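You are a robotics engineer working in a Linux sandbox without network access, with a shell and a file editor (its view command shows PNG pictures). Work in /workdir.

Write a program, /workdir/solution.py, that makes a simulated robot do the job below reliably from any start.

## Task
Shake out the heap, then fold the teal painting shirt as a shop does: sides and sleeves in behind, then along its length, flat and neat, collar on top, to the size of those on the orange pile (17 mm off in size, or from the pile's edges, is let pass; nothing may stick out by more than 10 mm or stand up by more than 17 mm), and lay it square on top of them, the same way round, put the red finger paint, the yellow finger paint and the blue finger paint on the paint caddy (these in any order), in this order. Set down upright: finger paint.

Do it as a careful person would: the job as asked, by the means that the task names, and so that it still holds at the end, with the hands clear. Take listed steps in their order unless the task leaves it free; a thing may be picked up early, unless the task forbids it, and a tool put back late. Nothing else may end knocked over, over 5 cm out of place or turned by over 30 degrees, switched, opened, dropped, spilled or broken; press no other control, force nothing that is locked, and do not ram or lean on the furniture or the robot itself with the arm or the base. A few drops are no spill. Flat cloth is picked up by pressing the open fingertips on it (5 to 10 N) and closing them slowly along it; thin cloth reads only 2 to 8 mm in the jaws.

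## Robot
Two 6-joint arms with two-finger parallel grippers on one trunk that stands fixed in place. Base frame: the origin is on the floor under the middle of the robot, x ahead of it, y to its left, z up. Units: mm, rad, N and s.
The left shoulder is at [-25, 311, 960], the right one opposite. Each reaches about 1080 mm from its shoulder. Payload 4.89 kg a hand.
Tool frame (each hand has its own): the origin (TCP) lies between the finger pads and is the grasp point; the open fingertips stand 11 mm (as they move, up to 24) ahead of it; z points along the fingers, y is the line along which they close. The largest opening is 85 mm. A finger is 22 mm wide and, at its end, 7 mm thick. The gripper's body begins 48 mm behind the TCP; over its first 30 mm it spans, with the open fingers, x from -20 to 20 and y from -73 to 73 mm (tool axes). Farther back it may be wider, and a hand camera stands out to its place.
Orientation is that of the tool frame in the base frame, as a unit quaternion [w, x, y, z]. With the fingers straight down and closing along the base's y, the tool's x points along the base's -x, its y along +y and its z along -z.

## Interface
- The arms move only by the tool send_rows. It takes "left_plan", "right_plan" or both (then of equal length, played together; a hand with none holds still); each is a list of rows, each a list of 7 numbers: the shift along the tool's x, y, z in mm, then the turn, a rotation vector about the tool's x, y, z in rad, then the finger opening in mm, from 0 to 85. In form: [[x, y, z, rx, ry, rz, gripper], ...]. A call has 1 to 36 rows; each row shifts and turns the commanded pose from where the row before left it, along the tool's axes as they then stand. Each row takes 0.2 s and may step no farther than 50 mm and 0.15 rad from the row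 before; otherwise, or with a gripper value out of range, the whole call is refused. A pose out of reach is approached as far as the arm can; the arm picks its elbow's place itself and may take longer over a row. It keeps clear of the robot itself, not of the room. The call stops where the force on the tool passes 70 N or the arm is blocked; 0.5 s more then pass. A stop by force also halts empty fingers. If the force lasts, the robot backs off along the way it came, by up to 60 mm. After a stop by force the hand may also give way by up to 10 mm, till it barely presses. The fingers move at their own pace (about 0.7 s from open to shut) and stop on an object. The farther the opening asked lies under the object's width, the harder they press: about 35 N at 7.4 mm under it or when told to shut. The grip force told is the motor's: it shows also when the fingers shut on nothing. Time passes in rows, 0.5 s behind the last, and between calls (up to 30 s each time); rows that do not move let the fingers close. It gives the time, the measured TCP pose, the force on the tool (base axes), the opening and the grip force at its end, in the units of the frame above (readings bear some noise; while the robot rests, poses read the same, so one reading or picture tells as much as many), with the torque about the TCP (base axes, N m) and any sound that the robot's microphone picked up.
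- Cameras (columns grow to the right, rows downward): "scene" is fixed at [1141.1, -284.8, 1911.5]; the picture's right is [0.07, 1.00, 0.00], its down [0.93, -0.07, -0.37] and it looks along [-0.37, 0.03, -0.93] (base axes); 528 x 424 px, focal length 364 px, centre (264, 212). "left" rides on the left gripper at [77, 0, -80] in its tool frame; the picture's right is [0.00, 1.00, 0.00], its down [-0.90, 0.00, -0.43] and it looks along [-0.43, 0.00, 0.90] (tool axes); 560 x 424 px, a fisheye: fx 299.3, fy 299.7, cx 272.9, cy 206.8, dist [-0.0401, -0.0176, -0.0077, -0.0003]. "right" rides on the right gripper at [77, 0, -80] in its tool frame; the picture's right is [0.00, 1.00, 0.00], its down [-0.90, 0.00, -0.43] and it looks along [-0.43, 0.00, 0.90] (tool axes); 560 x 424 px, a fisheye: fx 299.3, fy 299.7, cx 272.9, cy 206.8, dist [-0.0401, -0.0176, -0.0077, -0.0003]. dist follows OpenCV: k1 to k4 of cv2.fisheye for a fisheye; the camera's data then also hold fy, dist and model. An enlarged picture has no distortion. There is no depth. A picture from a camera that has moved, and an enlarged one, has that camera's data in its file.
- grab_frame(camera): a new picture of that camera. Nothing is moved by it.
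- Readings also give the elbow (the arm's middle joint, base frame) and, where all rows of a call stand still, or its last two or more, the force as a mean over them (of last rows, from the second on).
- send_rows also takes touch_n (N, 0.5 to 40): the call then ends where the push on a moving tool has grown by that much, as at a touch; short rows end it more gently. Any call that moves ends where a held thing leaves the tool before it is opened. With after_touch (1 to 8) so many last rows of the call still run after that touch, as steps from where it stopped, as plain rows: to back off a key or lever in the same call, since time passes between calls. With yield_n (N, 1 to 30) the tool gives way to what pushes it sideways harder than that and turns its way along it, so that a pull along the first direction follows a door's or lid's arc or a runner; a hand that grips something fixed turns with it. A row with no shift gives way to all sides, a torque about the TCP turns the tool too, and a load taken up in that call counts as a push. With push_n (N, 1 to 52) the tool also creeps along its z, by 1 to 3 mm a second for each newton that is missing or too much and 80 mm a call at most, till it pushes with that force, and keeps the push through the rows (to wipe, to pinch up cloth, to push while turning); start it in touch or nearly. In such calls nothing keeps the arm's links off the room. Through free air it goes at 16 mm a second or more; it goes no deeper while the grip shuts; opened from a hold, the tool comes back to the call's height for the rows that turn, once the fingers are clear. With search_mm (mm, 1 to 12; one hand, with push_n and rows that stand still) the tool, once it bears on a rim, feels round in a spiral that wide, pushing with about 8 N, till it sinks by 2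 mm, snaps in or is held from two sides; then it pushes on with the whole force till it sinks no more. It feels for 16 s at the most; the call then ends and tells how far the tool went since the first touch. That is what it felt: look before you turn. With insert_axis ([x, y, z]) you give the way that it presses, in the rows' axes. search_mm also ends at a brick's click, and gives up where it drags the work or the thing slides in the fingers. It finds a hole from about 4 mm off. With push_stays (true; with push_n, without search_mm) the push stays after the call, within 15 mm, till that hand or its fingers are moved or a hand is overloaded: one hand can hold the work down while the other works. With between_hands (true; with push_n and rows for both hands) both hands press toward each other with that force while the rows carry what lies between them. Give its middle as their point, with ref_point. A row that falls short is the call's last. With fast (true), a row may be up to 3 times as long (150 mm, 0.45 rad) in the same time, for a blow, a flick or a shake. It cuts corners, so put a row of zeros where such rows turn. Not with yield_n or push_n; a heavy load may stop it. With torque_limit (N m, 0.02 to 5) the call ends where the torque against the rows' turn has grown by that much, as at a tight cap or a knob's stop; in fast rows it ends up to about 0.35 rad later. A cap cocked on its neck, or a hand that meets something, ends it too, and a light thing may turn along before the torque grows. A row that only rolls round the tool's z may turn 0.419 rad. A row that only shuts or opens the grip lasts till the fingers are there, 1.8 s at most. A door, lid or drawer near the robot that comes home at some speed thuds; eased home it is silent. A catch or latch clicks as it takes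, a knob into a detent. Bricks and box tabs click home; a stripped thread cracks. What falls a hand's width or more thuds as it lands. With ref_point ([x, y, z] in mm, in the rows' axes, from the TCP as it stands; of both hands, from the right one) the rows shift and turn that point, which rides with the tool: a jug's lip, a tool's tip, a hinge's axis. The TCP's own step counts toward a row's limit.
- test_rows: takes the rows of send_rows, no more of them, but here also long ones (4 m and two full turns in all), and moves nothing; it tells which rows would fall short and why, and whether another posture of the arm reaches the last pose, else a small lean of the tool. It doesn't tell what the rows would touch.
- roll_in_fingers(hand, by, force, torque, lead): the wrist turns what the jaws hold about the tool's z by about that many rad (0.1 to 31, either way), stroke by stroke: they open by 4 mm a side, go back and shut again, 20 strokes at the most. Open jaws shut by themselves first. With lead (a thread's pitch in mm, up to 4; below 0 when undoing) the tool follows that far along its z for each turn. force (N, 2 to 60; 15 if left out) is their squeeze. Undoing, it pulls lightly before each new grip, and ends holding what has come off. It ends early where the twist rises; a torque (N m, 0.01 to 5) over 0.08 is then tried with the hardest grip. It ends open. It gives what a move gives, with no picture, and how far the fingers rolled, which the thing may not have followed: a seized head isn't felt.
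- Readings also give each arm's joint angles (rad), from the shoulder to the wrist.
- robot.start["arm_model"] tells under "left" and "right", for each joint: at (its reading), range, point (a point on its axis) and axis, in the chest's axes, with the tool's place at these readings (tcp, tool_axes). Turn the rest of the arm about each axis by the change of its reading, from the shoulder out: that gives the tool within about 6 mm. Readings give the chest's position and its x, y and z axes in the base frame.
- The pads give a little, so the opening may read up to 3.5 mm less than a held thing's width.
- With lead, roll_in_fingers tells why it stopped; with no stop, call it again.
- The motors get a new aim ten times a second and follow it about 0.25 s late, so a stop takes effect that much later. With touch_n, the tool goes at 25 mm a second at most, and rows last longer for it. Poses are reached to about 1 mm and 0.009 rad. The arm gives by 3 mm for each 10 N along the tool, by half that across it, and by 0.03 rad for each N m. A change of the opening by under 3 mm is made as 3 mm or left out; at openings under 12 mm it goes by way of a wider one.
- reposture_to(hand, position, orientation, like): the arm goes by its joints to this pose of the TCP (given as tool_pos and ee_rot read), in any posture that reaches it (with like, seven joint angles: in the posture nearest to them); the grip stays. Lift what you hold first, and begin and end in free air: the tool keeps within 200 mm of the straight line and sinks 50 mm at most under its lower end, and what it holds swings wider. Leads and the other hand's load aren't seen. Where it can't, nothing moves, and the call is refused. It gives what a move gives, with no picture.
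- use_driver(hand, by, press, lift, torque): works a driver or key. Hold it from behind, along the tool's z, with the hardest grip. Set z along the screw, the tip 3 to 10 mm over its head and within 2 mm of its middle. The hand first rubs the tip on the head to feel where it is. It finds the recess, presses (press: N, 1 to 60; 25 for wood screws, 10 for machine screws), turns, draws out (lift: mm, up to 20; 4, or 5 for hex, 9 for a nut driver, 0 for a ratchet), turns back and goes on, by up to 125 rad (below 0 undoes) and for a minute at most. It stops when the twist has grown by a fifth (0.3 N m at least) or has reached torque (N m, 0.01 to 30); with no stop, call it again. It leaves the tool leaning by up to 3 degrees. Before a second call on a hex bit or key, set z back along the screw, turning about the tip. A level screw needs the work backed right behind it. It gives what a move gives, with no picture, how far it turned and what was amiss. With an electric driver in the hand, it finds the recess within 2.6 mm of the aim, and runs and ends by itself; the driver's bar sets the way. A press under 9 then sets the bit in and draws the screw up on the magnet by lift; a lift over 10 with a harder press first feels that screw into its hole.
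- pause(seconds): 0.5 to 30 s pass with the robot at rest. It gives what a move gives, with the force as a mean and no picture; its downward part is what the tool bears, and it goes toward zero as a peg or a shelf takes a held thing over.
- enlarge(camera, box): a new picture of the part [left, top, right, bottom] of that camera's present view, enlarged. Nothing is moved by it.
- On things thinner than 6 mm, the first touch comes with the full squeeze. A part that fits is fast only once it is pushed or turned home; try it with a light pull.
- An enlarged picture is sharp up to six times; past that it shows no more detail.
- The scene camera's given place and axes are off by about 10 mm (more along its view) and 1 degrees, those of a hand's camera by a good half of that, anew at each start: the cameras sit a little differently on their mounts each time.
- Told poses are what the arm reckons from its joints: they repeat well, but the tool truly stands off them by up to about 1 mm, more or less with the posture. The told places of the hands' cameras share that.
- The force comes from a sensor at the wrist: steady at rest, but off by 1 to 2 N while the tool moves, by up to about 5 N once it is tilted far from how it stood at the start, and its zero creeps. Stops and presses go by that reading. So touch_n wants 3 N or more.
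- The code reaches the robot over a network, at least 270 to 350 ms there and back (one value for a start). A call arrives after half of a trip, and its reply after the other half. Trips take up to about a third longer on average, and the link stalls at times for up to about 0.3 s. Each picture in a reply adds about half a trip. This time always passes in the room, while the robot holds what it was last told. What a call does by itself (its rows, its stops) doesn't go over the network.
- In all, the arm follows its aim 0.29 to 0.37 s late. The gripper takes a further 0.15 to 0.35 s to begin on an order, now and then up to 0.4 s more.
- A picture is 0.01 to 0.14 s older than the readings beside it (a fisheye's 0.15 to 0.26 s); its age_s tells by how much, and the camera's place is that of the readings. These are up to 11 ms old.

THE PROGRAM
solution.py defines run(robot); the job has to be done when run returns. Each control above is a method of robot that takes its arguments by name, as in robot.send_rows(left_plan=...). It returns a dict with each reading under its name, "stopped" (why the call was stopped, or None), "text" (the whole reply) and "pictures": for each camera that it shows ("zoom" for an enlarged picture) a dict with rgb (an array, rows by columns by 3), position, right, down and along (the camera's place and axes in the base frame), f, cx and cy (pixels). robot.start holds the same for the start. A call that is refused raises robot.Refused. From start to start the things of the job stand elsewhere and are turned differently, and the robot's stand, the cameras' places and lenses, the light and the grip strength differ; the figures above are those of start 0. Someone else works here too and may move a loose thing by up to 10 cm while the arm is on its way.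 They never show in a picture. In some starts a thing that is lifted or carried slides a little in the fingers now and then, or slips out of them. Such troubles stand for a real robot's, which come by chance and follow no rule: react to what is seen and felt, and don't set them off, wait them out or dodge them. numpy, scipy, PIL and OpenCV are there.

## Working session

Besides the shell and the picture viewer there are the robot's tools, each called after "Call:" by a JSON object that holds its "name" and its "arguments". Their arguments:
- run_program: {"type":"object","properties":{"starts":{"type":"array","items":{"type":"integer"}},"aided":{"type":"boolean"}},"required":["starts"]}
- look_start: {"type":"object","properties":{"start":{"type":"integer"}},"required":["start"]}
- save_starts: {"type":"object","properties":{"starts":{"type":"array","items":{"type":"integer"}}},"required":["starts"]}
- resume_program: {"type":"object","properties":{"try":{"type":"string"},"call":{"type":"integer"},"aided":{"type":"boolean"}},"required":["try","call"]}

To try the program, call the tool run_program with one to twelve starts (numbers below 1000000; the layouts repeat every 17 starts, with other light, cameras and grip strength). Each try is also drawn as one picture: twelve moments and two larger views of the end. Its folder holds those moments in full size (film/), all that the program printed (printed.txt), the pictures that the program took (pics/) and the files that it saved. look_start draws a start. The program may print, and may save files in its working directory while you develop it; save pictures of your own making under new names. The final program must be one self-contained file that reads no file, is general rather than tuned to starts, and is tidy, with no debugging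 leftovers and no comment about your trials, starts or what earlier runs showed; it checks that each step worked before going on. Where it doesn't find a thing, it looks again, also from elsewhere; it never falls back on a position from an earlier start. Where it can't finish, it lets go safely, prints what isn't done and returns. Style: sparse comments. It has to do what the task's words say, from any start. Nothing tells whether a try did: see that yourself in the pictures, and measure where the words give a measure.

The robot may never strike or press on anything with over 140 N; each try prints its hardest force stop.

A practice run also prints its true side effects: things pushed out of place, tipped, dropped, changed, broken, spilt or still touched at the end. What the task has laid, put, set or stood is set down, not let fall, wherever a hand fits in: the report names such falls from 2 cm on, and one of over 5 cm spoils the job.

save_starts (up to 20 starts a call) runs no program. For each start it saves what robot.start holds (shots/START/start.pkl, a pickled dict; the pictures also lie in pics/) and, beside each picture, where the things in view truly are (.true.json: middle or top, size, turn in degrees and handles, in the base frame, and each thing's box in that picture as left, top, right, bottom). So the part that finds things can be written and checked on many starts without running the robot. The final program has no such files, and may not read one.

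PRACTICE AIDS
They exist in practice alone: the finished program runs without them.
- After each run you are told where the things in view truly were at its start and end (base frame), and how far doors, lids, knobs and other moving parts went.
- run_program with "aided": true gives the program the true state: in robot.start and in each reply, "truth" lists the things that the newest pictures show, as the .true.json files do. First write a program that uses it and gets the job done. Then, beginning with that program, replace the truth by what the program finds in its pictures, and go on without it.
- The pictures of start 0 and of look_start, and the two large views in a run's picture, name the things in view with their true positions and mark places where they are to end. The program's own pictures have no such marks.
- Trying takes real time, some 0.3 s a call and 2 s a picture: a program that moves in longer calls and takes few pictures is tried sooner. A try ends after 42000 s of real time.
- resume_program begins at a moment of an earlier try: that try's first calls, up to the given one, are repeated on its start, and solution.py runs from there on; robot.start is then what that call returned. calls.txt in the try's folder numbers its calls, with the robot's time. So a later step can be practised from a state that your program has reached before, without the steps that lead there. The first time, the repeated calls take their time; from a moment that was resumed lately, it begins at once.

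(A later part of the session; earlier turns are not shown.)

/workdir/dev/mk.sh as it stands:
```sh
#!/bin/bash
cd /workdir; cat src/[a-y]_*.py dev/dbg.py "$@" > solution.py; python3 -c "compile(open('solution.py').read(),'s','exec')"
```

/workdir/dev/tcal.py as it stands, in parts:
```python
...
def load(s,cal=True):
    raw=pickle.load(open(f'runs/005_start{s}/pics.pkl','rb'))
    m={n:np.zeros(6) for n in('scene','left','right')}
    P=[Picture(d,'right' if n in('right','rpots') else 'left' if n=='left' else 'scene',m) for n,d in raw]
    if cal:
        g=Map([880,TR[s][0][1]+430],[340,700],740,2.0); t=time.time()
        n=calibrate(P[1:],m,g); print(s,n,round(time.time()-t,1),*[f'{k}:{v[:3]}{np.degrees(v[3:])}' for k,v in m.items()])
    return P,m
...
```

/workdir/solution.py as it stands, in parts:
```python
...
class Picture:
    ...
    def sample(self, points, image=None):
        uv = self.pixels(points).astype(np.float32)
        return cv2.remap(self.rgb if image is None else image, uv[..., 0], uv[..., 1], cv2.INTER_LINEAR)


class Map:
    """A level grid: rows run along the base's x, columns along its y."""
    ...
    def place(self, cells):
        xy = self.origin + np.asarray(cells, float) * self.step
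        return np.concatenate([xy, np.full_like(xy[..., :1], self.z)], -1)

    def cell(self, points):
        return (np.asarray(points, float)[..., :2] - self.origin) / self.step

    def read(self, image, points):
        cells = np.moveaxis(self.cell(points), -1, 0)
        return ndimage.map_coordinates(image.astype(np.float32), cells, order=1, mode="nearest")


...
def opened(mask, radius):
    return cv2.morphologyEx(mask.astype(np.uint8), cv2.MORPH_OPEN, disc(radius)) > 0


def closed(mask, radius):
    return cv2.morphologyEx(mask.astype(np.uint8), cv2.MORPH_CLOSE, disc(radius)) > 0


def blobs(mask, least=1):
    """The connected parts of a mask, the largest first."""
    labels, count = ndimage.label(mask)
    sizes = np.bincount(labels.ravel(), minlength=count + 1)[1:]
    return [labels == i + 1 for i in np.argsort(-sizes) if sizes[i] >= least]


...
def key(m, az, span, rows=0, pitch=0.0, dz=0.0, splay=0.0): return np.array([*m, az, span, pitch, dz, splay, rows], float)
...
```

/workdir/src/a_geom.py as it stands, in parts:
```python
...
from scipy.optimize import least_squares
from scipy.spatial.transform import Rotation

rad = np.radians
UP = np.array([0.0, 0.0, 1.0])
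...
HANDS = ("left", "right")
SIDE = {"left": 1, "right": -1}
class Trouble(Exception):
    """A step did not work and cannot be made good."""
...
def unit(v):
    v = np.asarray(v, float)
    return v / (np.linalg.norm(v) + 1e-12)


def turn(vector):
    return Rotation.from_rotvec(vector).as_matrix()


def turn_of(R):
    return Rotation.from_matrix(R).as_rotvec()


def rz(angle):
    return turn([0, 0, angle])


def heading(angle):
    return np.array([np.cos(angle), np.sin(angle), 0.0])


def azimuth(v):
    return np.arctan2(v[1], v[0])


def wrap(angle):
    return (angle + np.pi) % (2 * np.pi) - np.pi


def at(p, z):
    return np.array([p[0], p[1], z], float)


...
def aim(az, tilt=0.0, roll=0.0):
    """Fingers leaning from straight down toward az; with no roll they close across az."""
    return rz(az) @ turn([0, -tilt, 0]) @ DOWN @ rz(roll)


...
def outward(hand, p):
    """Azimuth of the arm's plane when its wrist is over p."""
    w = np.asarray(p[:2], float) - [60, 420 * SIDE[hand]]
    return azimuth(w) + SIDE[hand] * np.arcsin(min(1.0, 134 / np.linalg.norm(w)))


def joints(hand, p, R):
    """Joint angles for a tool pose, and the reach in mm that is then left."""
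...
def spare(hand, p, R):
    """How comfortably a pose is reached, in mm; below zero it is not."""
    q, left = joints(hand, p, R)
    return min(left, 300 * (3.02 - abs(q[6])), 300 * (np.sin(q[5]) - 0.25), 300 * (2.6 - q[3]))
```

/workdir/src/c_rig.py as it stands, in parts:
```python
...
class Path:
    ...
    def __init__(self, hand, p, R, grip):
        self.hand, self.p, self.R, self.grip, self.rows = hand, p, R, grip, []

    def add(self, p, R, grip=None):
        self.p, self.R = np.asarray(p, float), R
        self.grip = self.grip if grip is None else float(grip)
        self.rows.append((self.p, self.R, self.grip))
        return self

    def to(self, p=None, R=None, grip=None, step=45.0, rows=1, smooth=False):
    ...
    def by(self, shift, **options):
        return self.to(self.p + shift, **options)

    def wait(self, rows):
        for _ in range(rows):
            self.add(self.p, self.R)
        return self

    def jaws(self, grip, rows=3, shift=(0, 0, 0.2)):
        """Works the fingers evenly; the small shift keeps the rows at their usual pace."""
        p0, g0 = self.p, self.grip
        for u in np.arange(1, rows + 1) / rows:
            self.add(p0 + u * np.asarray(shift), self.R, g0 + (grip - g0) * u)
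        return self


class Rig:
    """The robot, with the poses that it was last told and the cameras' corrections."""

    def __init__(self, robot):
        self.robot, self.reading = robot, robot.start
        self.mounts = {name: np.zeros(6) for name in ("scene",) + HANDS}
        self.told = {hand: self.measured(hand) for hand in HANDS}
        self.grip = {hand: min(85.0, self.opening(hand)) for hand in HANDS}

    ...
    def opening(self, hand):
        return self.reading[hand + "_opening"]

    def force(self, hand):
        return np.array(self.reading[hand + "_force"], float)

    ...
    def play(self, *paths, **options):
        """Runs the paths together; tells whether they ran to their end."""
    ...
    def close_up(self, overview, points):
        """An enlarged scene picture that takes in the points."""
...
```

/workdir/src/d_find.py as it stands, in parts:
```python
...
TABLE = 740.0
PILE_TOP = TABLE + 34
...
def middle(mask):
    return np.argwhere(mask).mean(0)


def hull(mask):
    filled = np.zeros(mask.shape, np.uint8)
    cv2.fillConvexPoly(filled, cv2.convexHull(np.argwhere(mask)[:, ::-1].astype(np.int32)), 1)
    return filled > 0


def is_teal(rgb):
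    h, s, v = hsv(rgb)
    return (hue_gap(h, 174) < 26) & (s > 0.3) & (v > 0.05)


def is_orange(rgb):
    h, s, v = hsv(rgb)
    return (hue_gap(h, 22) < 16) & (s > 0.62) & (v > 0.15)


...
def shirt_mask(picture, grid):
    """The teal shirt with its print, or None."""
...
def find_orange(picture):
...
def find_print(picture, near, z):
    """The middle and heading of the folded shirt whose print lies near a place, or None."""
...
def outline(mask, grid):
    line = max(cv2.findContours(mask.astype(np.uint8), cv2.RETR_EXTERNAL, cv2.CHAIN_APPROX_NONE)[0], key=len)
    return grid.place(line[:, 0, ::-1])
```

View /tmp/m.png

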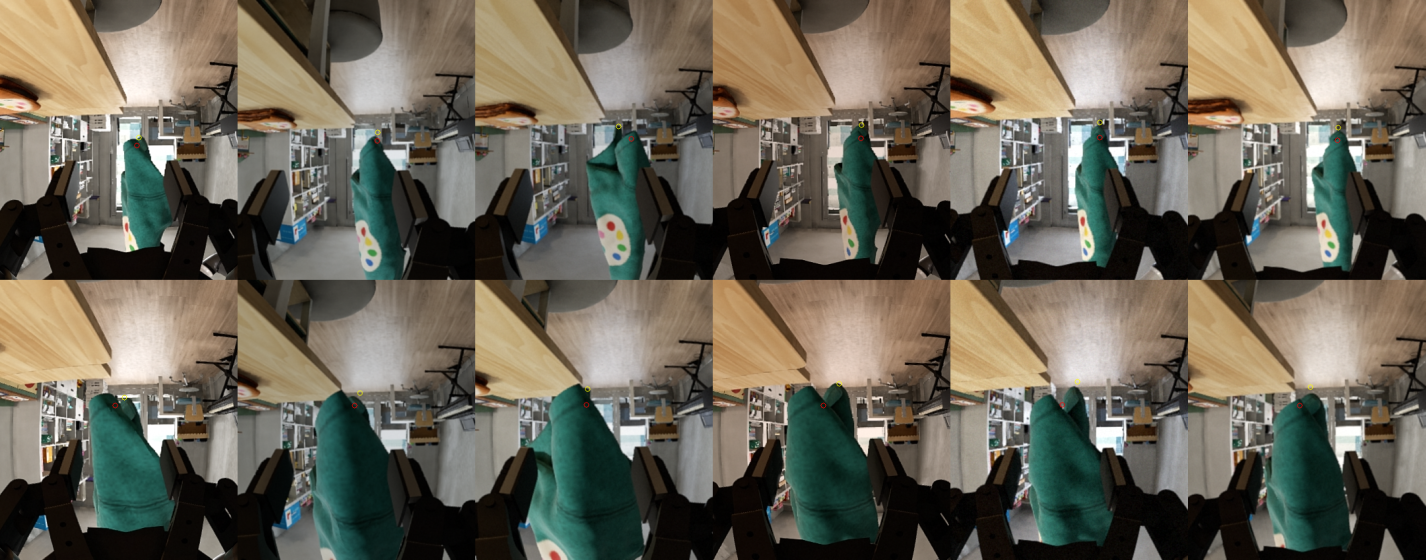

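```bash
cd /workdir && cat >> src/a_geom.py <<'EOF'
def bones(hand, p, R):
    """Points along the upper arm, and along the rest of the arm."""
    q, mirror = joints(hand, p, R)[0], np.array([1.0, SIDE[hand], 1.0])
    d, n, shoulder = heading(-q[0]), heading(-q[0] - np.pi / 2), np.array([60.0, 420, 960])
    elbow = shoulder + 425 * (np.sin(q[1]) * d + np.cos(q[1]) * UP)
    wrist = elbow + 392 * (np.sin(q[1] + q[3]) * d + np.cos(q[1] + q[3]) * UP)
    chain = [mirror * v for v in (elbow + 11 * n, wrist + 11 * n, wrist + 134 * n)] + [p - 242 * R[:, 2], p]
    return (mirror * np.linspace(shoulder + 138 * n, elbow + 138 * n, 12),
            np.concatenate([np.linspace(a, b, 10) for a, b in zip(chain, chain[1:])]))


def elbow_room(left, right):
    """How far the arms stay from stopping each other, in mm."""
    return min(np.linalg.norm(a[:, None] - b[None], axis=-1).min() - (135 if i and j else 175)
               for i, a in enumerate(bones("left", *left)) for j, b in enumerate(bones("right", *right)))


def touching(P, R, z):
    """The TCP that puts the lowest edge of nearly shut fingers on P, at height z."""
    return at(P, z) - R @ [-10.7 * np.clip(8 * R[2, 0], -1, 1), 0, 23.8]


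def viewing(target, R, distance, ray=(-0.14, 0.0, 0.99)):
    """The TCP from which the hand's camera has the target along a ray."""
    return target - distance * (R @ ray) - R @ [77, 0, -80]


EOF
cat >> src/d_find.py <<'EOF'


def footprint(pictures, grid):
    """Where all pictures show the shirt; what is raised off the table drops out."""
    mask, seen = np.ones(grid.shape, bool), np.zeros(grid.shape, bool)
    for picture in pictures:
        rgb = picture.sample(grid.points)
        teal = closed(is_teal(rgb), 3)
        mask &= teal | (rgb.max(-1) < 25)
        seen |= teal
    parts = blobs(opened(mask & seen, 2), 3000)
    return ndimage.binary_fill_holes(parts[0]) if parts else None


def hanging_hull(pictures, hook, top, bottom):
    """The points below a hook that show as shirt in all pictures, by height from the lowest."""
    across = np.arange(-135.0, 136, 3)
    points = np.stack(np.meshgrid(np.arange(bottom, top, 3.0), across, across, indexing="ij"), -1)[..., [1, 2, 0]] + hook
    solid = np.ones(points.shape[:3], bool)
    for picture in pictures:
        teal = closed(opened(is_teal(picture.rgb), 1), 2).astype(np.uint8)
        solid &= picture.sample(points.reshape(len(points), -1, 3), teal).reshape(solid.shape) > 0
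    parts = blobs(solid, 300)
    return points[parts[0]] if parts else None


def side_line(mask, grid, first, last, high):
    """The straight line y = a x + b along a side of the mask, between two x."""
    rows = np.arange(*(int(grid.cell([x, 0])[0]) for x in (first, last)))
    rows = rows[mask[rows].any(1)]
    columns = mask.shape[1] - 1 - mask[rows, ::-1].argmax(1) if high else mask[rows].argmax(1)
    x, y, _ = grid.place(np.column_stack([rows, columns])).T
    slope = theilslopes(y[::3], x[::3])[0]
    return slope, np.median(y - slope * x)


def crossing(mask, grid, p, u):
    """Where the line through p along u enters and leaves the mask, or None."""
    line = p + np.arange(-450.0, 450)[:, None] * u
    inside = np.flatnonzero(grid.read(mask, line) > 0.5)
    return (line[inside[0]], line[inside[-1]]) if len(inside) else None


EOF
sed -i 's/^from scipy.spatial.transform import Rotation/from scipy.spatial.transform import Rotation\nfrom scipy.stats import theilslopes/' src/a_geom.py
cat > src/e_hands.py <<'EOF'
# ---------------------------------------------------------------- handling cloth

BODY = np.array([[x, y, -48] for x in (-22, 22) for y in (-60, 60)] + [[0, 0, -20]]
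                + [[x, y, -110] for x in (-42, 42) for y in (-42, 42)]
                + [[x, y, z] for x in (60, 98) for y in (-20, 20) for z in (-65, -105)])


def hold(middle, az, span, rows=0, pitch=0.0, splay=0.0, rise=0.0):
    """Two hands side by side, facing az, reached after some rows; rise lifts the left one."""
    return np.array([*middle, az, span, pitch, splay, rise, rows], float)


def lean_to_reach(hand, P, R):
    """The least lean of the tool, to or from its shoulder, that lets the fingertips reach P."""
    axis = np.cross(heading(outward(hand, P)), UP)
    folded = joints(hand, P - 20 * R[:, 2], R)[0][3] > 2.45
    best = -np.inf, R
    for degrees in range(86):
        S = turn(axis * rad(-degrees if folded else degrees)) @ R
        q, left = joints(hand, P - 20 * S[:, 2], S)
        if q[3] < 2.45 if folded else left > 30 - 0.3 * degrees:
            return S
        best = max(best, (left, S), key=lambda item: item[0])
    return best[1]


class Hands:
    """Moves of one or both hands over a table with things on it."""

    def __init__(self, rig):
        self.rig, self.edge, self.blocks = rig, 0.0, {}

    def paths(self):
        return [self.rig.path(hand) for hand in HANDS]

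    def go(self, *paths, **options):
        if not self.rig.play(*paths, **options):
            raise Trouble("an arm was stopped")

    def floor(self, points):
        """The height of what lies under the points."""
        z = np.where(points[:, 0] > self.edge - 10, TABLE, 0.0)
        for centre, az, half, top in self.blocks.values():
            gap = (np.abs((points - at(centre, 0)) @ rz(az))[:, :2] - half).max(1)
            z = np.where(gap < 40, np.maximum(z, top - (top - TABLE) * np.clip((gap - 10) / 30, 0, 1)), z)
        return z

    def headroom(self, p, R):
        points = p + BODY @ R.T
        return (points[:, 2] - self.floor(points)).min() - 4

    def pose(self, key, hand):
        az, span, pitch, splay, rise = key[3:8]
        P = key[:3] + heading(az + np.pi / 2) * SIDE[hand] * span / 2 + UP * rise * (hand == "left")
        P[2] = max(P[2], self.floor(P[None])[0] + 2)
        R = rz(az) @ turn([0, -pitch, 0]) @ turn([-splay * SIDE[hand], 0, 0]) @ aim(-SIDE[hand] * np.pi / 2)
        R = lean_to_reach(hand, P, R)
        p = P - 20 * R[:, 2]
        return p + UP * max(0.0, -self.headroom(p, R)), R

    def held(self, az):
        """The present hold, facing about az."""
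        A, B = (p + 20 * R[:, 2] for p, R in (self.rig.told[hand] for hand in HANDS))
        return hold(at((A + B) / 2, B[2]), az + wrap(azimuth(B - A) + np.pi / 2 - az),
                    np.linalg.norm((A - B)[:2]), rise=A[2] - B[2])

    def carry(self, keys, calm=1, settle=8):
        """Paths through holds. Averaging over one swing of the cloth (calm rows) leaves it hanging still."""
        rows = [a + (b - a) * u for a, b in zip(keys, keys[1:]) for u in np.arange(1, b[-1] + 1) / b[-1]]
        rows = np.array([keys[0]] * (calm - 1) + rows + [keys[-1]] * (calm - 1))
        paths = self.paths()
        for path in paths:
            odd = turn_of(path.R @ self.pose(keys[0], path.hand)[1].T)
            for i in range(len(rows) - calm + 1):
                p, R = self.pose(rows[i:i + calm].mean(0), path.hand)
                S = turn(odd * max(0.0, 1 - (i + 1) / settle)) @ R
                path.add(p + 20 * (R[:, 2] - S[:, 2]), S)
        return paths

    def stances(self, hand, P, z, az):
        """Tool orientations for a pinch with the jaws across az, the plainest first."""
        found = []
        for off in range(-50, 51, 10):
            for tilt in range(-50, 66, 5):
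                R = aim(az + rad(off), rad(tilt))
                p = touching(P, R, z)
                if min(spare(hand, p, R), spare(hand, p + 45 * UP, R)) > 4 and self.headroom(p, R) > 0:
                    found.append((abs(off) + 0.5 * abs(tilt), R))
        if not found:
            raise Trouble("the shirt is out of reach")
        return sorted(found, key=lambda item: item[0])

    def pair_stance(self, points, z, facing):
        """Orientations for a pinch with both hands that keep the arms apart."""
        left, right = (self.stances(hand, P, z, facing - SIDE[hand] * np.pi / 2) for hand, P in zip(HANDS, points))
        pairs = sorted(((a + b, A, B) for a, A in left[:70] for b, B in right[:8]), key=lambda item: item[0])
        for _, A, B in pairs:
            a, b = touching(points[0], A, z), touching(points[1], B, z)
            if min(elbow_room((a + [0, y, 40], A), (b, B)) for y in (0, 60, 120)) > 8:
                return A, B
        raise Trouble("the hands are in each other's way")

    def hover(self, spots, z, opening):
        paths = []
        for hand, (P, R) in spots.items():
            path = self.rig.path(hand)
            over = touching(P, R, z + 40)
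            if hand == "left" and "right" in spots and P[1] < spots["right"][0][1] + 100:
                aside = over + [0, 170, 0]
                path.to(aside + UP * max(0.0, 15 - self.headroom(aside, R)), R, opening)
            else:
                path.to(over + 45 * UP, R, opening)
            paths.append(path.to(over, R, opening))
        self.go(*paths)

    def pinch(self, spots, z, push=6.5):
        """Presses the hovering fingertips on the cloth and shuts them; gives the openings."""
        rig = self.rig
        free = {hand: rig.force(hand)[2] for hand in spots}
        self.go(*(rig.path(hand).to(touching(P, R, z + 12), rows=2).to(touching(P, R, z), rows=3).wait(2)
                  for hand, (P, R) in spots.items()))
        missing = {hand: np.clip(push - rig.force(hand)[2] + free[hand], -10, 7) for hand in spots}
        if max(abs(n) for n in missing.values()) > 1.5:
            self.go(*(rig.path(hand).by(-UP * n / 2.3).wait(1) for hand, n in missing.items()))
        self.go(*(rig.path(hand).to(grip=0) for hand in spots))
        return [rig.opening(hand) for hand in spots]

    def check_hold(self, hands=HANDS):
        if min(self.rig.opening(hand) for hand in hands) < 0.8:
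            raise Trouble("the shirt slipped from the fingers")


EOF
cat > src/f_shirt.py <<'EOF'
# ---------------------------------------------------------------- the shirt

LENGTH, WIDTH = 435.0, 325.0
FOLDED = np.array([229.0, 189.0])
HOOK = np.array([520.0, 60.0, 1335.0])


class Shirt:
    """Shakes the shirt out, folds it and lays it on the pile."""

    reversal, slack, bite, fold_opening, fold_inset = 172, 0, 14, 40, 12

    def __init__(self, rig):
        self.rig, self.hands = rig, Hands(rig)
        self.go, self.carry = self.hands.go, self.hands.carry
        self.overview = rig.picture("scene")

    def look(self, centre, half, z=TABLE + 4):
        grid = Map(centre, half, z)
        return self.rig.close_up(self.overview, grid.points[::grid.shape[0] - 1, ::grid.shape[1] - 1].reshape(-1, 3)), grid

    def look_at_shirt(self):
        picture, grid = self.look([self.edge + 190, self.right - 190], [260, 330])
        mask = shirt_mask(picture, grid)
        if mask is None:
            raise Trouble("the shirt is not where it was laid")
        return mask, grid

    def survey(self):
        rig = self.rig
        orange = find_orange(self.overview)
        if orange is None:
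            raise Trouble("the orange pile was not found")
        pile, right = orange.mean(0), orange[:, 1].min()
        edge = find_edge(self.overview, [right - 380, right - 40])
        targets = {"left": np.array([pile[0] - 110, pile[1] + 130, TABLE]), "right": np.array([edge + 200, right - 230, TABLE])}
        pictures = [self.look(targets["right"], 330)[0], self.look(targets["left"] + [60, 30, 0], 260)[0]]
        for off, tilt, roll, distance in ((0, 25, 80, 330), (0, 10, 0, 430), (35, 20, -60, 330)):
            paths = []
            for hand, target in targets.items():
                R = aim(outward(hand, target) - SIDE[hand] * rad(off), rad(tilt), -SIDE[hand] * rad(roll))
                paths.append(rig.path(hand).to(viewing(target, R, distance + 40 * (hand == "left")), R, 85).wait(2))
            self.go(*paths)
            pictures += [rig.picture(hand) for hand in HANDS]
        calibrate(pictures, rig.mounts, Map([880, right - 60], [340, 620], TABLE, 2.0))
        self.edge = self.hands.edge = find_edge(pictures[0], [right - 380, right - 40])
        self.find_pile(pile)

    def find_pile(self, near):
        picture, grid = self.look(near, 240, PILE_TOP - 12)
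        found = find_print(picture, near, PILE_TOP)
        parts = blobs(opened(is_orange(picture.sample(grid.points)), 4), 8000)
        if not found or not parts:
            raise Trouble("the orange pile was not found")
        self.pile, self.facing = found
        self.rim = outline(hull(parts[0]), grid)
        self.right = self.rim[:, 1].min()
        self.hands.blocks["pile"] = (self.pile, self.facing, FOLDED / 2 + 12, PILE_TOP + 8)

    def clear_view(self, paths=None):
        left, right = paths or self.hands.paths()
        left.to([self.edge - 100, self.right + 130, 960], aim(rad(-60)))
        right.to([self.edge - 70, self.right - 480, 960], aim(rad(100)))
        self.go(left, right)

    def release(self, paths, opening, retreat):
        for path in paths:
            path.jaws(opening, 1).wait(2).by(retreat, rows=2).by([0, 0, 60])
        self.clear_view(paths)

    def pinch_both(self, points, facing, opening, z=TABLE - 1.5):
        spots = dict(zip(HANDS, zip(points, self.hands.pair_stance(points, z, facing))))
        self.hands.hover(spots, z, opening)
        return self.hands.pinch(spots, z)

    def hang_by_cuff(self):
        rig = self.rig
        self.overview = rig.picture("scene")
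        grid = Map([820, 150], [280, 600], TABLE + 20, 2.0)
        heap = at(grid.place(middle(shirt_mask(self.overview, grid))), TABLE)
        R = aim(rad(20), rad(10))
        self.go(rig.path("left").to(viewing(heap + [20, -50, 0], R, 300), R, 85).wait(2), self.scan_path(100))
        picture, grid = self.look(heap, 220, TABLE + 2)
        mask = footprint([picture, rig.picture("left")], grid)
        rim = outline(mask, grid)
        corner = rim[np.argmax(rim @ heading(rad(-55)))]
        inward = unit(grid.place(middle(mask)) - corner)
        P, az = corner + 19 * inward, azimuth(inward) - np.pi / 2
        spots = {"left": (P, self.hands.stances("left", P, TABLE, az)[0][1])}
        self.hands.hover(spots, TABLE, 32)
        self.hands.pinch(spots, TABLE - 0.5, 5.5)
        self.hands.check_hold(["left"])
        path = rig.path("left").to(at(P, 1000) - [20, 0, 0], aim(az)).to([600, 200, 1260], step=40)
        self.go(calmed(path.to(HOOK, aim(az + rad(45)), step=30), 6).wait(4))

    def scan_path(self, degrees):
        R = aim(rad(degrees), rad(65))
        return self.rig.path("right").to(viewing(HOOK - 470 * UP, R, 290, (-0.43, 0, 0.9)), R, 85).wait(2)

    def find_free_cuff(self):
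        """The lowest end is a corner of the hem; the free cuff hangs a little higher, beside it."""
        pictures = []
        for degrees in (100, 60, 140):
            self.go(self.scan_path(degrees))
            pictures.append(self.rig.picture("right"))
        points = hanging_hull(pictures, self.rig.told["left"][0], -380, -600)
        low = points[:, 2].min()
        hem = points[points[:, 2] < low + 8].mean(0)
        ends = points[points[:, 2] < low + 55]
        outer = ends[np.argmax(np.linalg.norm((ends - hem)[:, :2], axis=1))]
        lobe = ends[np.linalg.norm((ends - outer)[:, :2], axis=1) < 35]
        return at(lobe.mean(0), lobe[:, 2].min() + 22), hem

    def take_free_cuff(self):
        rig = self.rig
        for _ in range(3):
            cuff, hem = self.find_free_cuff()
            off = wrap(azimuth(hem - cuff) - rad(95))
            if abs(off) < rad(65):
                break
            p, R = rig.told["left"]
            az = azimuth(-R[:, 0])
            goal = outward("left", p) + np.clip(wrap(az - off - outward("left", p)), -2.9, 2.9)
            path = rig.path("left")
            for step in np.linspace(az, goal, 5)[1:]:
                path.to(R=aim(step))
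            self.go(calmed(path, 6).wait(4))
        R = aim(rad(95) + np.clip(off, -rad(45), rad(45)), rad(65))
        p = cuff - 8 * R[:, 2]
        self.go(rig.path("right").to(p - 120 * R[:, 2], R, 70).to(p, step=30))
        self.go(rig.path("right").to(grip=0))
        self.hands.check_hold()

    def shake_and_spread(self):
        """Holding both cuffs, draws the shirt over the table's edge: it lies face down, hem near."""
        y = max(self.right - 185, -375)

        def over(x, height, rows, **options):
            return hold([self.edge + x, y, TABLE + height], 0, 410, rows, **options)

        paths = self.hands.paths()
        for path in paths:
            path.to(*self.hands.pose(over(-70, 380, 0), path.hand), rows=20)
        self.go(*(calmed(path, 3) for path in paths))
        self.hands.check_hold()
        shake = [over(-70, height, 1) for height in (380, 440, 440, 330, 330, 440, 440, 330, 330, 380, 380)]
        self.go(*self.carry(shake), fast=True)
        self.hands.check_hold()
        keys = [shake[-1], over(-70, 380, 2), over(-60, 130, 7), over(290, 170, 11), over(325, 50, 4)]
        self.release(self.carry(keys), 40, [0, 0, 30])

    def turn_over(self):
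        """By the corners of the hem: the shirt then lies face up, collar near, with a pleat across it."""
        mask, grid = self.look_at_shirt()
        rim = outline(mask, grid)
        a, b = (rim[np.argmax(rim @ [-1, 0.8 * side, 0])] for side in (1, -1))
        v = unit(a - b)
        u = np.cross(v, UP)
        self.pinch_both([a - 15 * v + 17 * u, b + 15 * v + 17 * u], azimuth(u), 30)
        self.hands.check_hold()
        start = self.hands.held(0)
        span, y = start[4] + 6, max(self.right - 180, -330 + 0.7 * (self.edge - 590))

        def over(x, height, rows):
            return hold([self.edge + x, y, TABLE + height], 0, span, rows)

        keys = [start, hold(start[:3] + [20, 0, 60], start[3], span, 2), over(90, 290, 6), over(40, 470, 5), over(18, 445, 2)]
        self.go(*self.carry(keys, 5))
        self.hands.check_hold()
        keys = [keys[-1], over(42, 418, 2), over(88, 385, 3), over(160, 310, 4), over(235, 235, 3), over(145, 160, 5),
                over(295, 25, 7), over(320, 6, 2)]
        self.release(self.carry(keys), 24, [0, 0, 20])

    def fold_sides(self):
        """Lifts the shirt by one fold line, so that this side drops behind, and lays it down over the other side."""
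        mask, grid = self.look_at_shirt()
        far = outline(mask, grid)[:, 0].max()
        slope, offset = side_line(mask, grid, far - 150, far - 40, False)
        u = unit([1, np.clip(slope, -0.15, 0.15), 0])
        inside = np.array([far - 95, slope * (far - 95) + offset, TABLE]) + (WIDTH / 2 - 92) * np.cross(UP, u)
        shoulder, hem = crossing(mask, grid, inside, u)
        self.pinch_both([shoulder + self.bite * u, hem - 22 * u], azimuth(u) + np.pi / 2, 30)
        self.hands.check_hold()
        span, near = LENGTH - 24 - self.bite - 22 - 8 - self.slack, self.edge + 12
        ahead = self.rim[self.rim[:, 0] < near + 200]
        top = min(self.right + 60, (ahead[:, 1] + 24 * (ahead[:, 0] > near + 165)).min(initial=np.inf) - 14)
        y = top - 24 - self.bite - 8 - span / 2

        def over(x, height, rows, **options):
            return hold([near + x, y, TABLE + height], 0, span, rows, **options)

        start = self.hands.held(np.pi / 2)
        keys = [start, hold(start[:3] + [0, 15, 50], start[3] - 0.1, start[4], 2),
                hold([near + 110, y + 60, TABLE + 200], 0.6, 320, 7), over(30, 370, 7)]
        self.go(*(path.wait(3) for path in self.carry(keys, 5)))
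        self.hands.check_hold()
        keys = [keys[-1], over(40, 335, 2), over(205, self.reversal, 9), over(205, self.reversal - 4, 1),
                over(100, 110, 5, pitch=0.3), over(35, 45, 4, pitch=0.7), over(10, 14, 3, pitch=0.95)]
        self.release(self.carry(keys), 14, [-20, 0, 20])

    def fold_onto_pile(self):
        """Lifts the strip by its middle, so that it hangs doubled, and lays it on the pile, collar first."""
        mask, grid = self.look_at_shirt()
        rim = outline(mask, grid)
        y = rim[:, 1].max() - 224
        a, b = crossing(mask, grid, np.array([self.edge + 100, y, TABLE]), heading(0))
        a[0] = max(a[0] + self.fold_inset - 3, self.edge + 6)
        self.pinch_both([a, b - [self.fold_inset, 0, 0]], np.pi / 2, self.fold_opening, TABLE + 1)
        self.hands.check_hold()
        start, u = self.hands.held(np.pi / 2), heading(self.facing)
        span, start[6] = start[4] + 2, 0.3

        def over(x, height, rows, pitch):
            return hold(self.pile + x * u + (8 + height) * UP, self.facing, span, rows, pitch, 0.15)

        ahead = next(x for x in range(118, 0, -4)
                     if min(spare(hand, *self.hands.pose(over(x, 228, 0, 0.3), hand)) for hand in HANDS) > 2)
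        keys = [start, hold(start[:3] + [0, 10, 50], start[3] - 0.05, span, 2, splay=0.3),
                hold(start[:3] + [20, 60, 200], 0.9, span, 6, splay=0.25),
                hold(start[:3] + [40, 160, 300], 0.3, span, 6, splay=0.15), over(ahead - 15, 250, 9, 0.3), over(ahead, 228, 2, 0.3)]
        self.go(*(path.wait(2) for path in self.carry(keys, 4)))
        self.hands.check_hold()
        keys = [keys[-1], over(ahead - 8, 205, 1, 0.3), over(-10, 110, 6, 0.6), over(-75, 40, 4, 0.9), over(-98, 14, 3, 1.0)]
        self.release(self.carry(keys), 18, -30 * u + 15 * UP)


EOF
python3 - <<'EOF'
s=open('src/c_rig.py').read()
s=s.replace('''class Rig:''','''def calmed(path, rows):
    """The path averaged over the rows of one swing, which leaves hanging cloth still."""
    places = np.array([path.start] * (rows - 1) + [row[0] for row in path.rows] + [path.p] * (rows - 1))
    path.wait(rows - 1)
    path.rows = [(places[i:i + rows].mean(0), R, grip) for i, (_, R, grip) in enumerate(path.rows)]
    return path


class Rig:''').replace("self.hand, self.p, self.R, self.grip, self.rows = hand, p, R, grip, []","self.hand, self.start, self.p, self.R, self.grip, self.rows = hand, p, p, R, grip, []")
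open('src/c_rig.py','w').write(s)
EOF
cat > dev/dbg.py <<'EOF'
import time, pickle
def log(*a):
    with open('log.txt', 'a') as f: print(*a, file=f)
def I(v): return [int(round(x)) for x in v]
def shirt_of(reply):
    for t in reply.get('truth', []):
        if 'teal' in t['name']: return t
PICS = []; TAG = ['']
_call = Rig.call
def _logged(s, name, **k):
    t = time.time(); o = _call(s, name, **k); l = s.reading; s.n = getattr(s, 'n', 0) + 1
    T = shirt_of(o); extra = ''
    if T:
        if T['own_corners'] != getattr(s, 'truth', {}).get('own_corners'): extra = ' T' + ''.join(str(I(c)) for c in T['own_corners'] + [T['neck']]).replace(' ', '') + f" {T['lies_open']} {T['top_z']:.0f}"
        s.truth = T
    for cam, d in (o.get('pictures') or {}).items():
        PICS.append(dict(tag=TAG[0], n=s.n, cam='scene' if cam == 'zoom' else cam, zoom=cam == 'zoom', data=d, truth=o.get('truth'), mounts=s.mounts, told=dict(s.told), edge=getattr(s, 'edge', None)))
    if name not in ('grab_frame', 'enlarge') or extra:
        log(f"{s.n} {name[:4]} r{time.time()-t:.0f} t={o.get('time')} {(o.get('stopped') or '')[:70]}" + ''.join(
        f"|{h[0]}{I(l[h+'_tool_pos'])}F{I(l[h+'_force'])}o{l[h+'_opening']}".replace(' ', '') for h in HANDS if h + '_plan' in k or k.get('hand') == h) + extra)
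    return o
Rig.call = _logged
_play = Rig.play
def _checked(rig, *paths, **k):
    n = max(len(p.rows) for p in paths); P = {h: [rig.told[h]] * n for h in HANDS}
    for p in paths:
        P[p.hand] = [r[:2] for r in p.wait(n - len(p.rows)).rows]
        m, i = min((spare(p.hand, r[0], r[1]), i) for i, r in enumerate(p.rows)); q, left = joints(p.hand, *p.rows[i][:2])
        if m < 1: log('   SPARE', TAG[0], p.hand, i, '/', len(p.rows), round(m), I(p.rows[i][0]), q.round(2), round(left))
    g, i = min((elbow_room(a, b), i) for i, (a, b) in enumerate(zip(P['left'], P['right'])))
    if g < 0: log('   SPARE gap', TAG[0], round(g), i, '/', n, I(P['left'][i][0]), I(P['right'][i][0]))
    ok = _play(rig, *paths, **k)
    if not ok: log('   SHORT', TAG[0], [I(p.p) for p in paths])
    return ok
Rig.play = _checked
def traced(cls, *names):
    for name in names:
        def f(self, *a, _f=getattr(cls, name), _n=name, **k):
            old = TAG[0]; TAG[0] = _n; log('==', _n)
            try: r = _f(self, *a, **k)
            finally: TAG[0] = old
            if r is not None: log('  ->', _n, *([np.round(x, 1).tolist() if isinstance(x, (np.ndarray, float)) else x for x in r] if isinstance(r, (tuple, list)) else [r]))
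            return r
        setattr(cls, name, f)
_hover = Hands.hover
def _hov(self, spots, z, opening):
    log('  spots', *[(h, I(P), 'az', round(np.degrees(azimuth(R[:, 1])) - 90), 'tilt', round(np.degrees(np.arccos(-R[2, 2] * .99999)))) for h, (P, R) in spots.items()]); return _hover(self, spots, z, opening)
Hands.hover = _hov
def dump(): pickle.dump(PICS, open('pics.pkl', 'wb'))
EOF
cat > dev/e11.py <<'EOF'
STEPS = 'survey hang_by_cuff take_free_cuff shake_and_spread turn_over fold_sides fold_onto_pile'.split()
traced(Shirt, *STEPS, 'find_free_cuff')
_hold = Hands.check_hold
def _ch(self, hands=HANDS):
    if TAG[0] in STEPS[3:] and self.rig.told['left'][0][2] > 950: self.rig.picture('scene')
    _hold(self, hands)
Hands.check_hold = _ch
def run(robot):
    rig = Rig(robot); s = Shirt(rig)
    try:
        s.survey(); log('edge', s.edge, 'right', round(s.right), 'pile', I(s.pile), round(np.degrees(s.facing), 1))
        v = int(abs(rig.overview_seed) if hasattr(rig, 'overview_seed') else robot.start['left_tool_pos'][0] * 10)
        s.reversal = (165, 178)[v % 2]; s.slack = (-6, 0, 6)[v // 2 % 3]; s.fold_opening = (32, 44)[v // 6 % 2]; s.fold_inset = (10, 16)[v // 12 % 2]
        log('variant', s.reversal, s.slack, s.fold_opening, s.fold_inset)
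        for name in STEPS[1:]: getattr(s, name)()
        TAG[0] = 'end'; s.look(s.pile, 200)
        R = aim(rad(-10), rad(40)); h = 'left' if s.pile[1] > 0 else 'right'; R = aim(outward(h, s.pile), rad(45)); s.go(rig.path(h).to(viewing(s.pile, R, 300, (-.43, 0, .9)), R, 85).wait(2)); rig.picture(h)
    except Trouble as e: log('TROUBLE', e); TAG[0] = 'trouble'; rig.picture('scene')
    finally: dump()
EOF
cat > dev/dry.py <<'EOF'
"""Dry run of solution.py against a fake robot that follows the rows, with made-up shirt masks."""
import sys, pickle, json, os, numpy as np
from scipy.spatial.transform import Rotation as Ro
src = open('/workdir/solution.py').read()
class Fake:
    class Refused(Exception): pass
    def __init__(f, s):
        f.start = pickle.load(open(f'/workdir/shots/{s}/start.pkl', 'rb')); f.st = dict(f.start); f.t = 0; f.st.pop('pictures')
        f.things = json.load(open(f'/workdir/shots/{s}/pics/000_scene.true.json'))['things']; f.st['stopped'] = None
    def send_rows(f, fast=False, touch_n=None, **k):
        for h in ('left', 'right'):
            if h + '_plan' not in k: continue
            w, x, y, z = f.st[h + '_ee_rot']; R = Ro.from_quat([x, y, z, w]); p = np.array(f.st[h + '_tool_pos']); rows = k[h + '_plan']; assert len(rows) <= 36
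            for i, r in enumerate(rows):
                if np.linalg.norm(r[:3]) > 50 * (3 if fast else 1) or np.linalg.norm(r[3:6]) > .15 * (3 if fast else 1): print('TOO LONG', h, i, np.round(r, 2), 't', f.t)
                p = p + R.apply(r[:3]); R = R * Ro.from_rotvec(r[3:6])
            x, y, z, w = R.as_quat(); f.st[h + '_ee_rot'] = [w, x, y, z]; f.st[h + '_tool_pos'] = list(p); f.st[h + '_opening'] = max(3.4, rows[-1][6]); f.st[h + '_force'] = [0, 0, 6 * (p[2] < 770)]
        f.t += .2 * len(rows) + 1.2; f.st['time'] = round(f.t, 1); return dict(f.st)
    def grab_frame(f, camera): return dict(f.st, pictures={camera: f.start['pictures'][camera]})
    def enlarge(f, camera, box): return dict(f.st, pictures={'zoom': f.start['pictures'][camera]})
    def pause(f, seconds): return dict(f.st)
os.makedirs('/tmp/dry', exist_ok=True); os.chdir('/tmp/dry')
for s in (range(17) if sys.argv[1] == 'all' else map(int, sys.argv[1].split(','))):
    open('log.txt', 'w').close(); g = {}; exec(src, g); F = Fake(s); g['F'] = F; g['LAYOUT'] = s; exec(open('/workdir/dev/hook.py').read(), g); g['run'](F)
    print('#', s, 't', round(F.t), ''.join('\n' + l[:170].rstrip() for l in open('log.txt') if len(sys.argv) > 2 or any(w in l for w in ('SPARE', 'SHORT', 'TROUBLE'))))
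EOF
cat > dev/hook.py <<'EOF'
calibrate = lambda *a: None
dump = lambda: None
_fe = find_edge
find_edge = lambda p, y: 591 if _fe(p, y) < 615 else 641
_fp = footprint
footprint = lambda pics, grid: _fp(pics[:1], grid)
Shirt.find_free_cuff = lambda s: (HOOK + [0, -35, -480], HOOK + [0, 30, -520])
_look = Shirt.look_at_shirt
def _fake(s):
    grid = Map([s.edge + 190, s.right - 190], [260, 330], 744); x, y = grid.points[..., 0] - s.edge, grid.points[..., 1]
    if TAG[0] == 'turn_over': yc = max(s.right - 185, -375); m = (x > 35) & (x < 330) & (abs(y - yc) < 165)
    elif TAG[0] == 'fold_sides': yc = max(s.right - 180, -330 + 0.7 * (s.edge - 590)); m = (x > 35) & (x < 330) & (abs(y - yc) < 162)
    else: top = s.lefty + 46; m = (x > 12) & (x < 198) & (y < top) & (y > top - 435)
    return m, grid
Shirt.look_at_shirt = _fake
_rel = Shirt.release
def _r(s, paths, *a): s.lefty = paths[0].p[1] + 20 * paths[0].R[1, 2]; _rel(s, paths, *a)
Shirt.release = _r
EOF
dev/mk.sh dev/e11.py && time python3 dev/dry.py all
```

```text
# 0 t 127 
   SPARE fold_sides right 9 / 12 -25 [870, -416, 859] [-0.17  0.81  0.    1.21  2.18  1.55  3.1 ] 145
   SPARE fold_sides right 3 / 23 -35 [902, -398, 812] [-0.14  0.97  0.    1.01  2.07  1.56 -3.14] 102
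   SPARE fold_onto_pile right 8 / 13 -29 [709, -411, 877] [-0.19  0.51  0.    1.64  2.14  1.57 -3.12] 258
   SPARE fold_onto_pile right 4 / 30 -23 [780, -340, 852] [-0.09  0.77  0.    1.22  1.81  1.53 -3.1 ] 146
# 1 t 127 
# 2 t 127 
# 3 t 129 
   SPARE hang_by_cuff left 6 / 32 -10 [916, 122, 938] [0.19 1.3  0.   0.   1.3  1.57 0.7 ] -10
   SPARE fold_sides right 8 / 13 -36 [857, -457, 877] [-0.23  0.75  0.    1.29  2.24  1.53  3.14] 165
   SPARE fold_sides right 4 / 23 -25 [946, -397, 835] [-0.13  1.08  0.    0.74  1.9   1.55 -3.1 ] 55
   SPARE gap fold_sides -4 4 / 23 [676, -332, 833] [946, -397, 835]
   SPARE fold_onto_pile right 8 / 12 -23 [802, -423, 861] [-0.19  0.72  0.    1.32  2.04  1.57  3.1 ] 171
   SPARE fold_onto_pile right 3 / 30 -29 [834, -391, 827] [-0.14  0.9   0.    1.04  1.8   1.56  3.12] 109
   SPARE gap end -30 13 / 16 [541, -62, 960] [756, -119, 872]
# 4 t 126 
# 5 t 127 
   SPARE fold_sides right 9 / 13 -34 [840, -470, 867] [-0.24  0.77  0.    1.23  2.08  1.56  3.13] 150
   SPARE fold_sides right 3 / 23 -27 [900, -430, 811] [-0.17  0.99  0.    0.96  1.99  1.56  3.11] 93
   SPARE fold_onto_pile right 6 / 12 -33 [701, -550, 883] [-0.41  0.51  0.    1.62  2.13  1.57 -3.13] 252
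   SPARE fold_onto_pile right 5 / 30 -27 [787, -473, 877] [-0.27  0.77  0.    1.13  1.7   1.54 -3.11] 127
   SPARE gap end -60 13 / 16 [491, -113, 960] [656, -153, 872]
# 6 t 127 
   SPARE fold_sides right 8 / 12 -32 [834, -468, 868] [-0.24  0.76  0.    1.26  2.08  1.56 -3.13] 156
   SPARE fold_sides right 3 / 23 -30 [900, -422, 811] [-0.16  0.99  0.    0.96  1.99  1.56  3.12] 93
   SPARE fold_onto_pile right 7 / 13 -24 [727, -443, 872] [-0.24  0.55  0.    1.58  2.13  1.57 -3.1 ] 243
   SPARE fold_onto_pile right 3 / 30 -32 [784, -378, 827] [-0.13  0.78  0.    1.27  1.9   1.55  3.13] 158
   SPARE gap end -22 13 / 16 [491, -72, 960] [736, -133, 872]
# 7 t 126 
# 8 t 128 
   SPARE fold_sides right 8 / 13 -27 [808, -422, 877] [-0.19  0.66  0.    1.42  2.22  1.55 -3.11] 197
   SPARE fold_sides right 3 / 23 -22 [902, -368, 812] [-0.1   0.97  0.    1.    2.06  1.55  3.09] 100
# 9 t 127 
   SPARE fold_sides right 8 / 12 -22 [835, -444, 869] [-0.21  0.73  0.    1.33  2.21  1.56 -3.09] 174
   SPARE fold_sides right 3 / 23 -36 [902, -402, 812] [-0.14  0.97  0.    1.01  2.07  1.56 -3.14] 102
   SPARE fold_onto_pile right 1 / 30 0 [767, -297, 785] [-0.02  0.84  0.    1.26  1.9   1.55 -3.02] 157
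   SPARE gap end -5 13 / 16 [491, -5, 960] [730, -65, 872]
# 10 t 127 
   SPARE gap fold_sides -6 3 / 23 [679, -244, 811] [951, -284, 811]
# 11 t 127 
   SPARE fold_sides right 8 / 12 -30 [834, -463, 868] [-0.23  0.75  0.    1.26  2.08  1.56 -3.12] 156
   SPARE fold_sides right 3 / 23 -30 [900, -421, 811] [-0.16  0.99  0.    0.96  1.99  1.56  3.12] 93
   SPARE fold_onto_pile right 8 / 13 -29 [705, -446, 878] [-0.24  0.52  0.    1.59  2.05  1.59  3.12] 244
   SPARE fold_onto_pile right 4 / 30 -33 [773, -369, 852] [-0.12  0.77  0.    1.21  1.77  1.55 -3.13] 146
   SPARE gap end -25 12 / 15 [491, -46, 960] [678, -107, 872]
# 12 t 127 
   SPARE fold_sides right 9 / 12 -22 [869, -424, 858] [-0.17  0.84  0.    1.13  2.05  1.56  3.09] 126
   SPARE fold_sides right 3 / 23 -36 [900, -407, 811] [-0.15  0.99  0.    0.96  1.99  1.56  3.14] 93
   SPARE fold_onto_pile right 8 / 13 -35 [714, -432, 877] [-0.22  0.51  0.    1.62  2.14  1.57  3.14] 254
   SPARE fold_onto_pile right 4 / 30 -33 [786, -366, 852] [-0.12  0.78  0.    1.2   1.8   1.54 -3.13] 142
# 13 t 126 
# 14 t 126 
# 15 t 126 
# 16 t 127 
real	0m23.402s
user	0m21.861s
sys	0m0.917s
```

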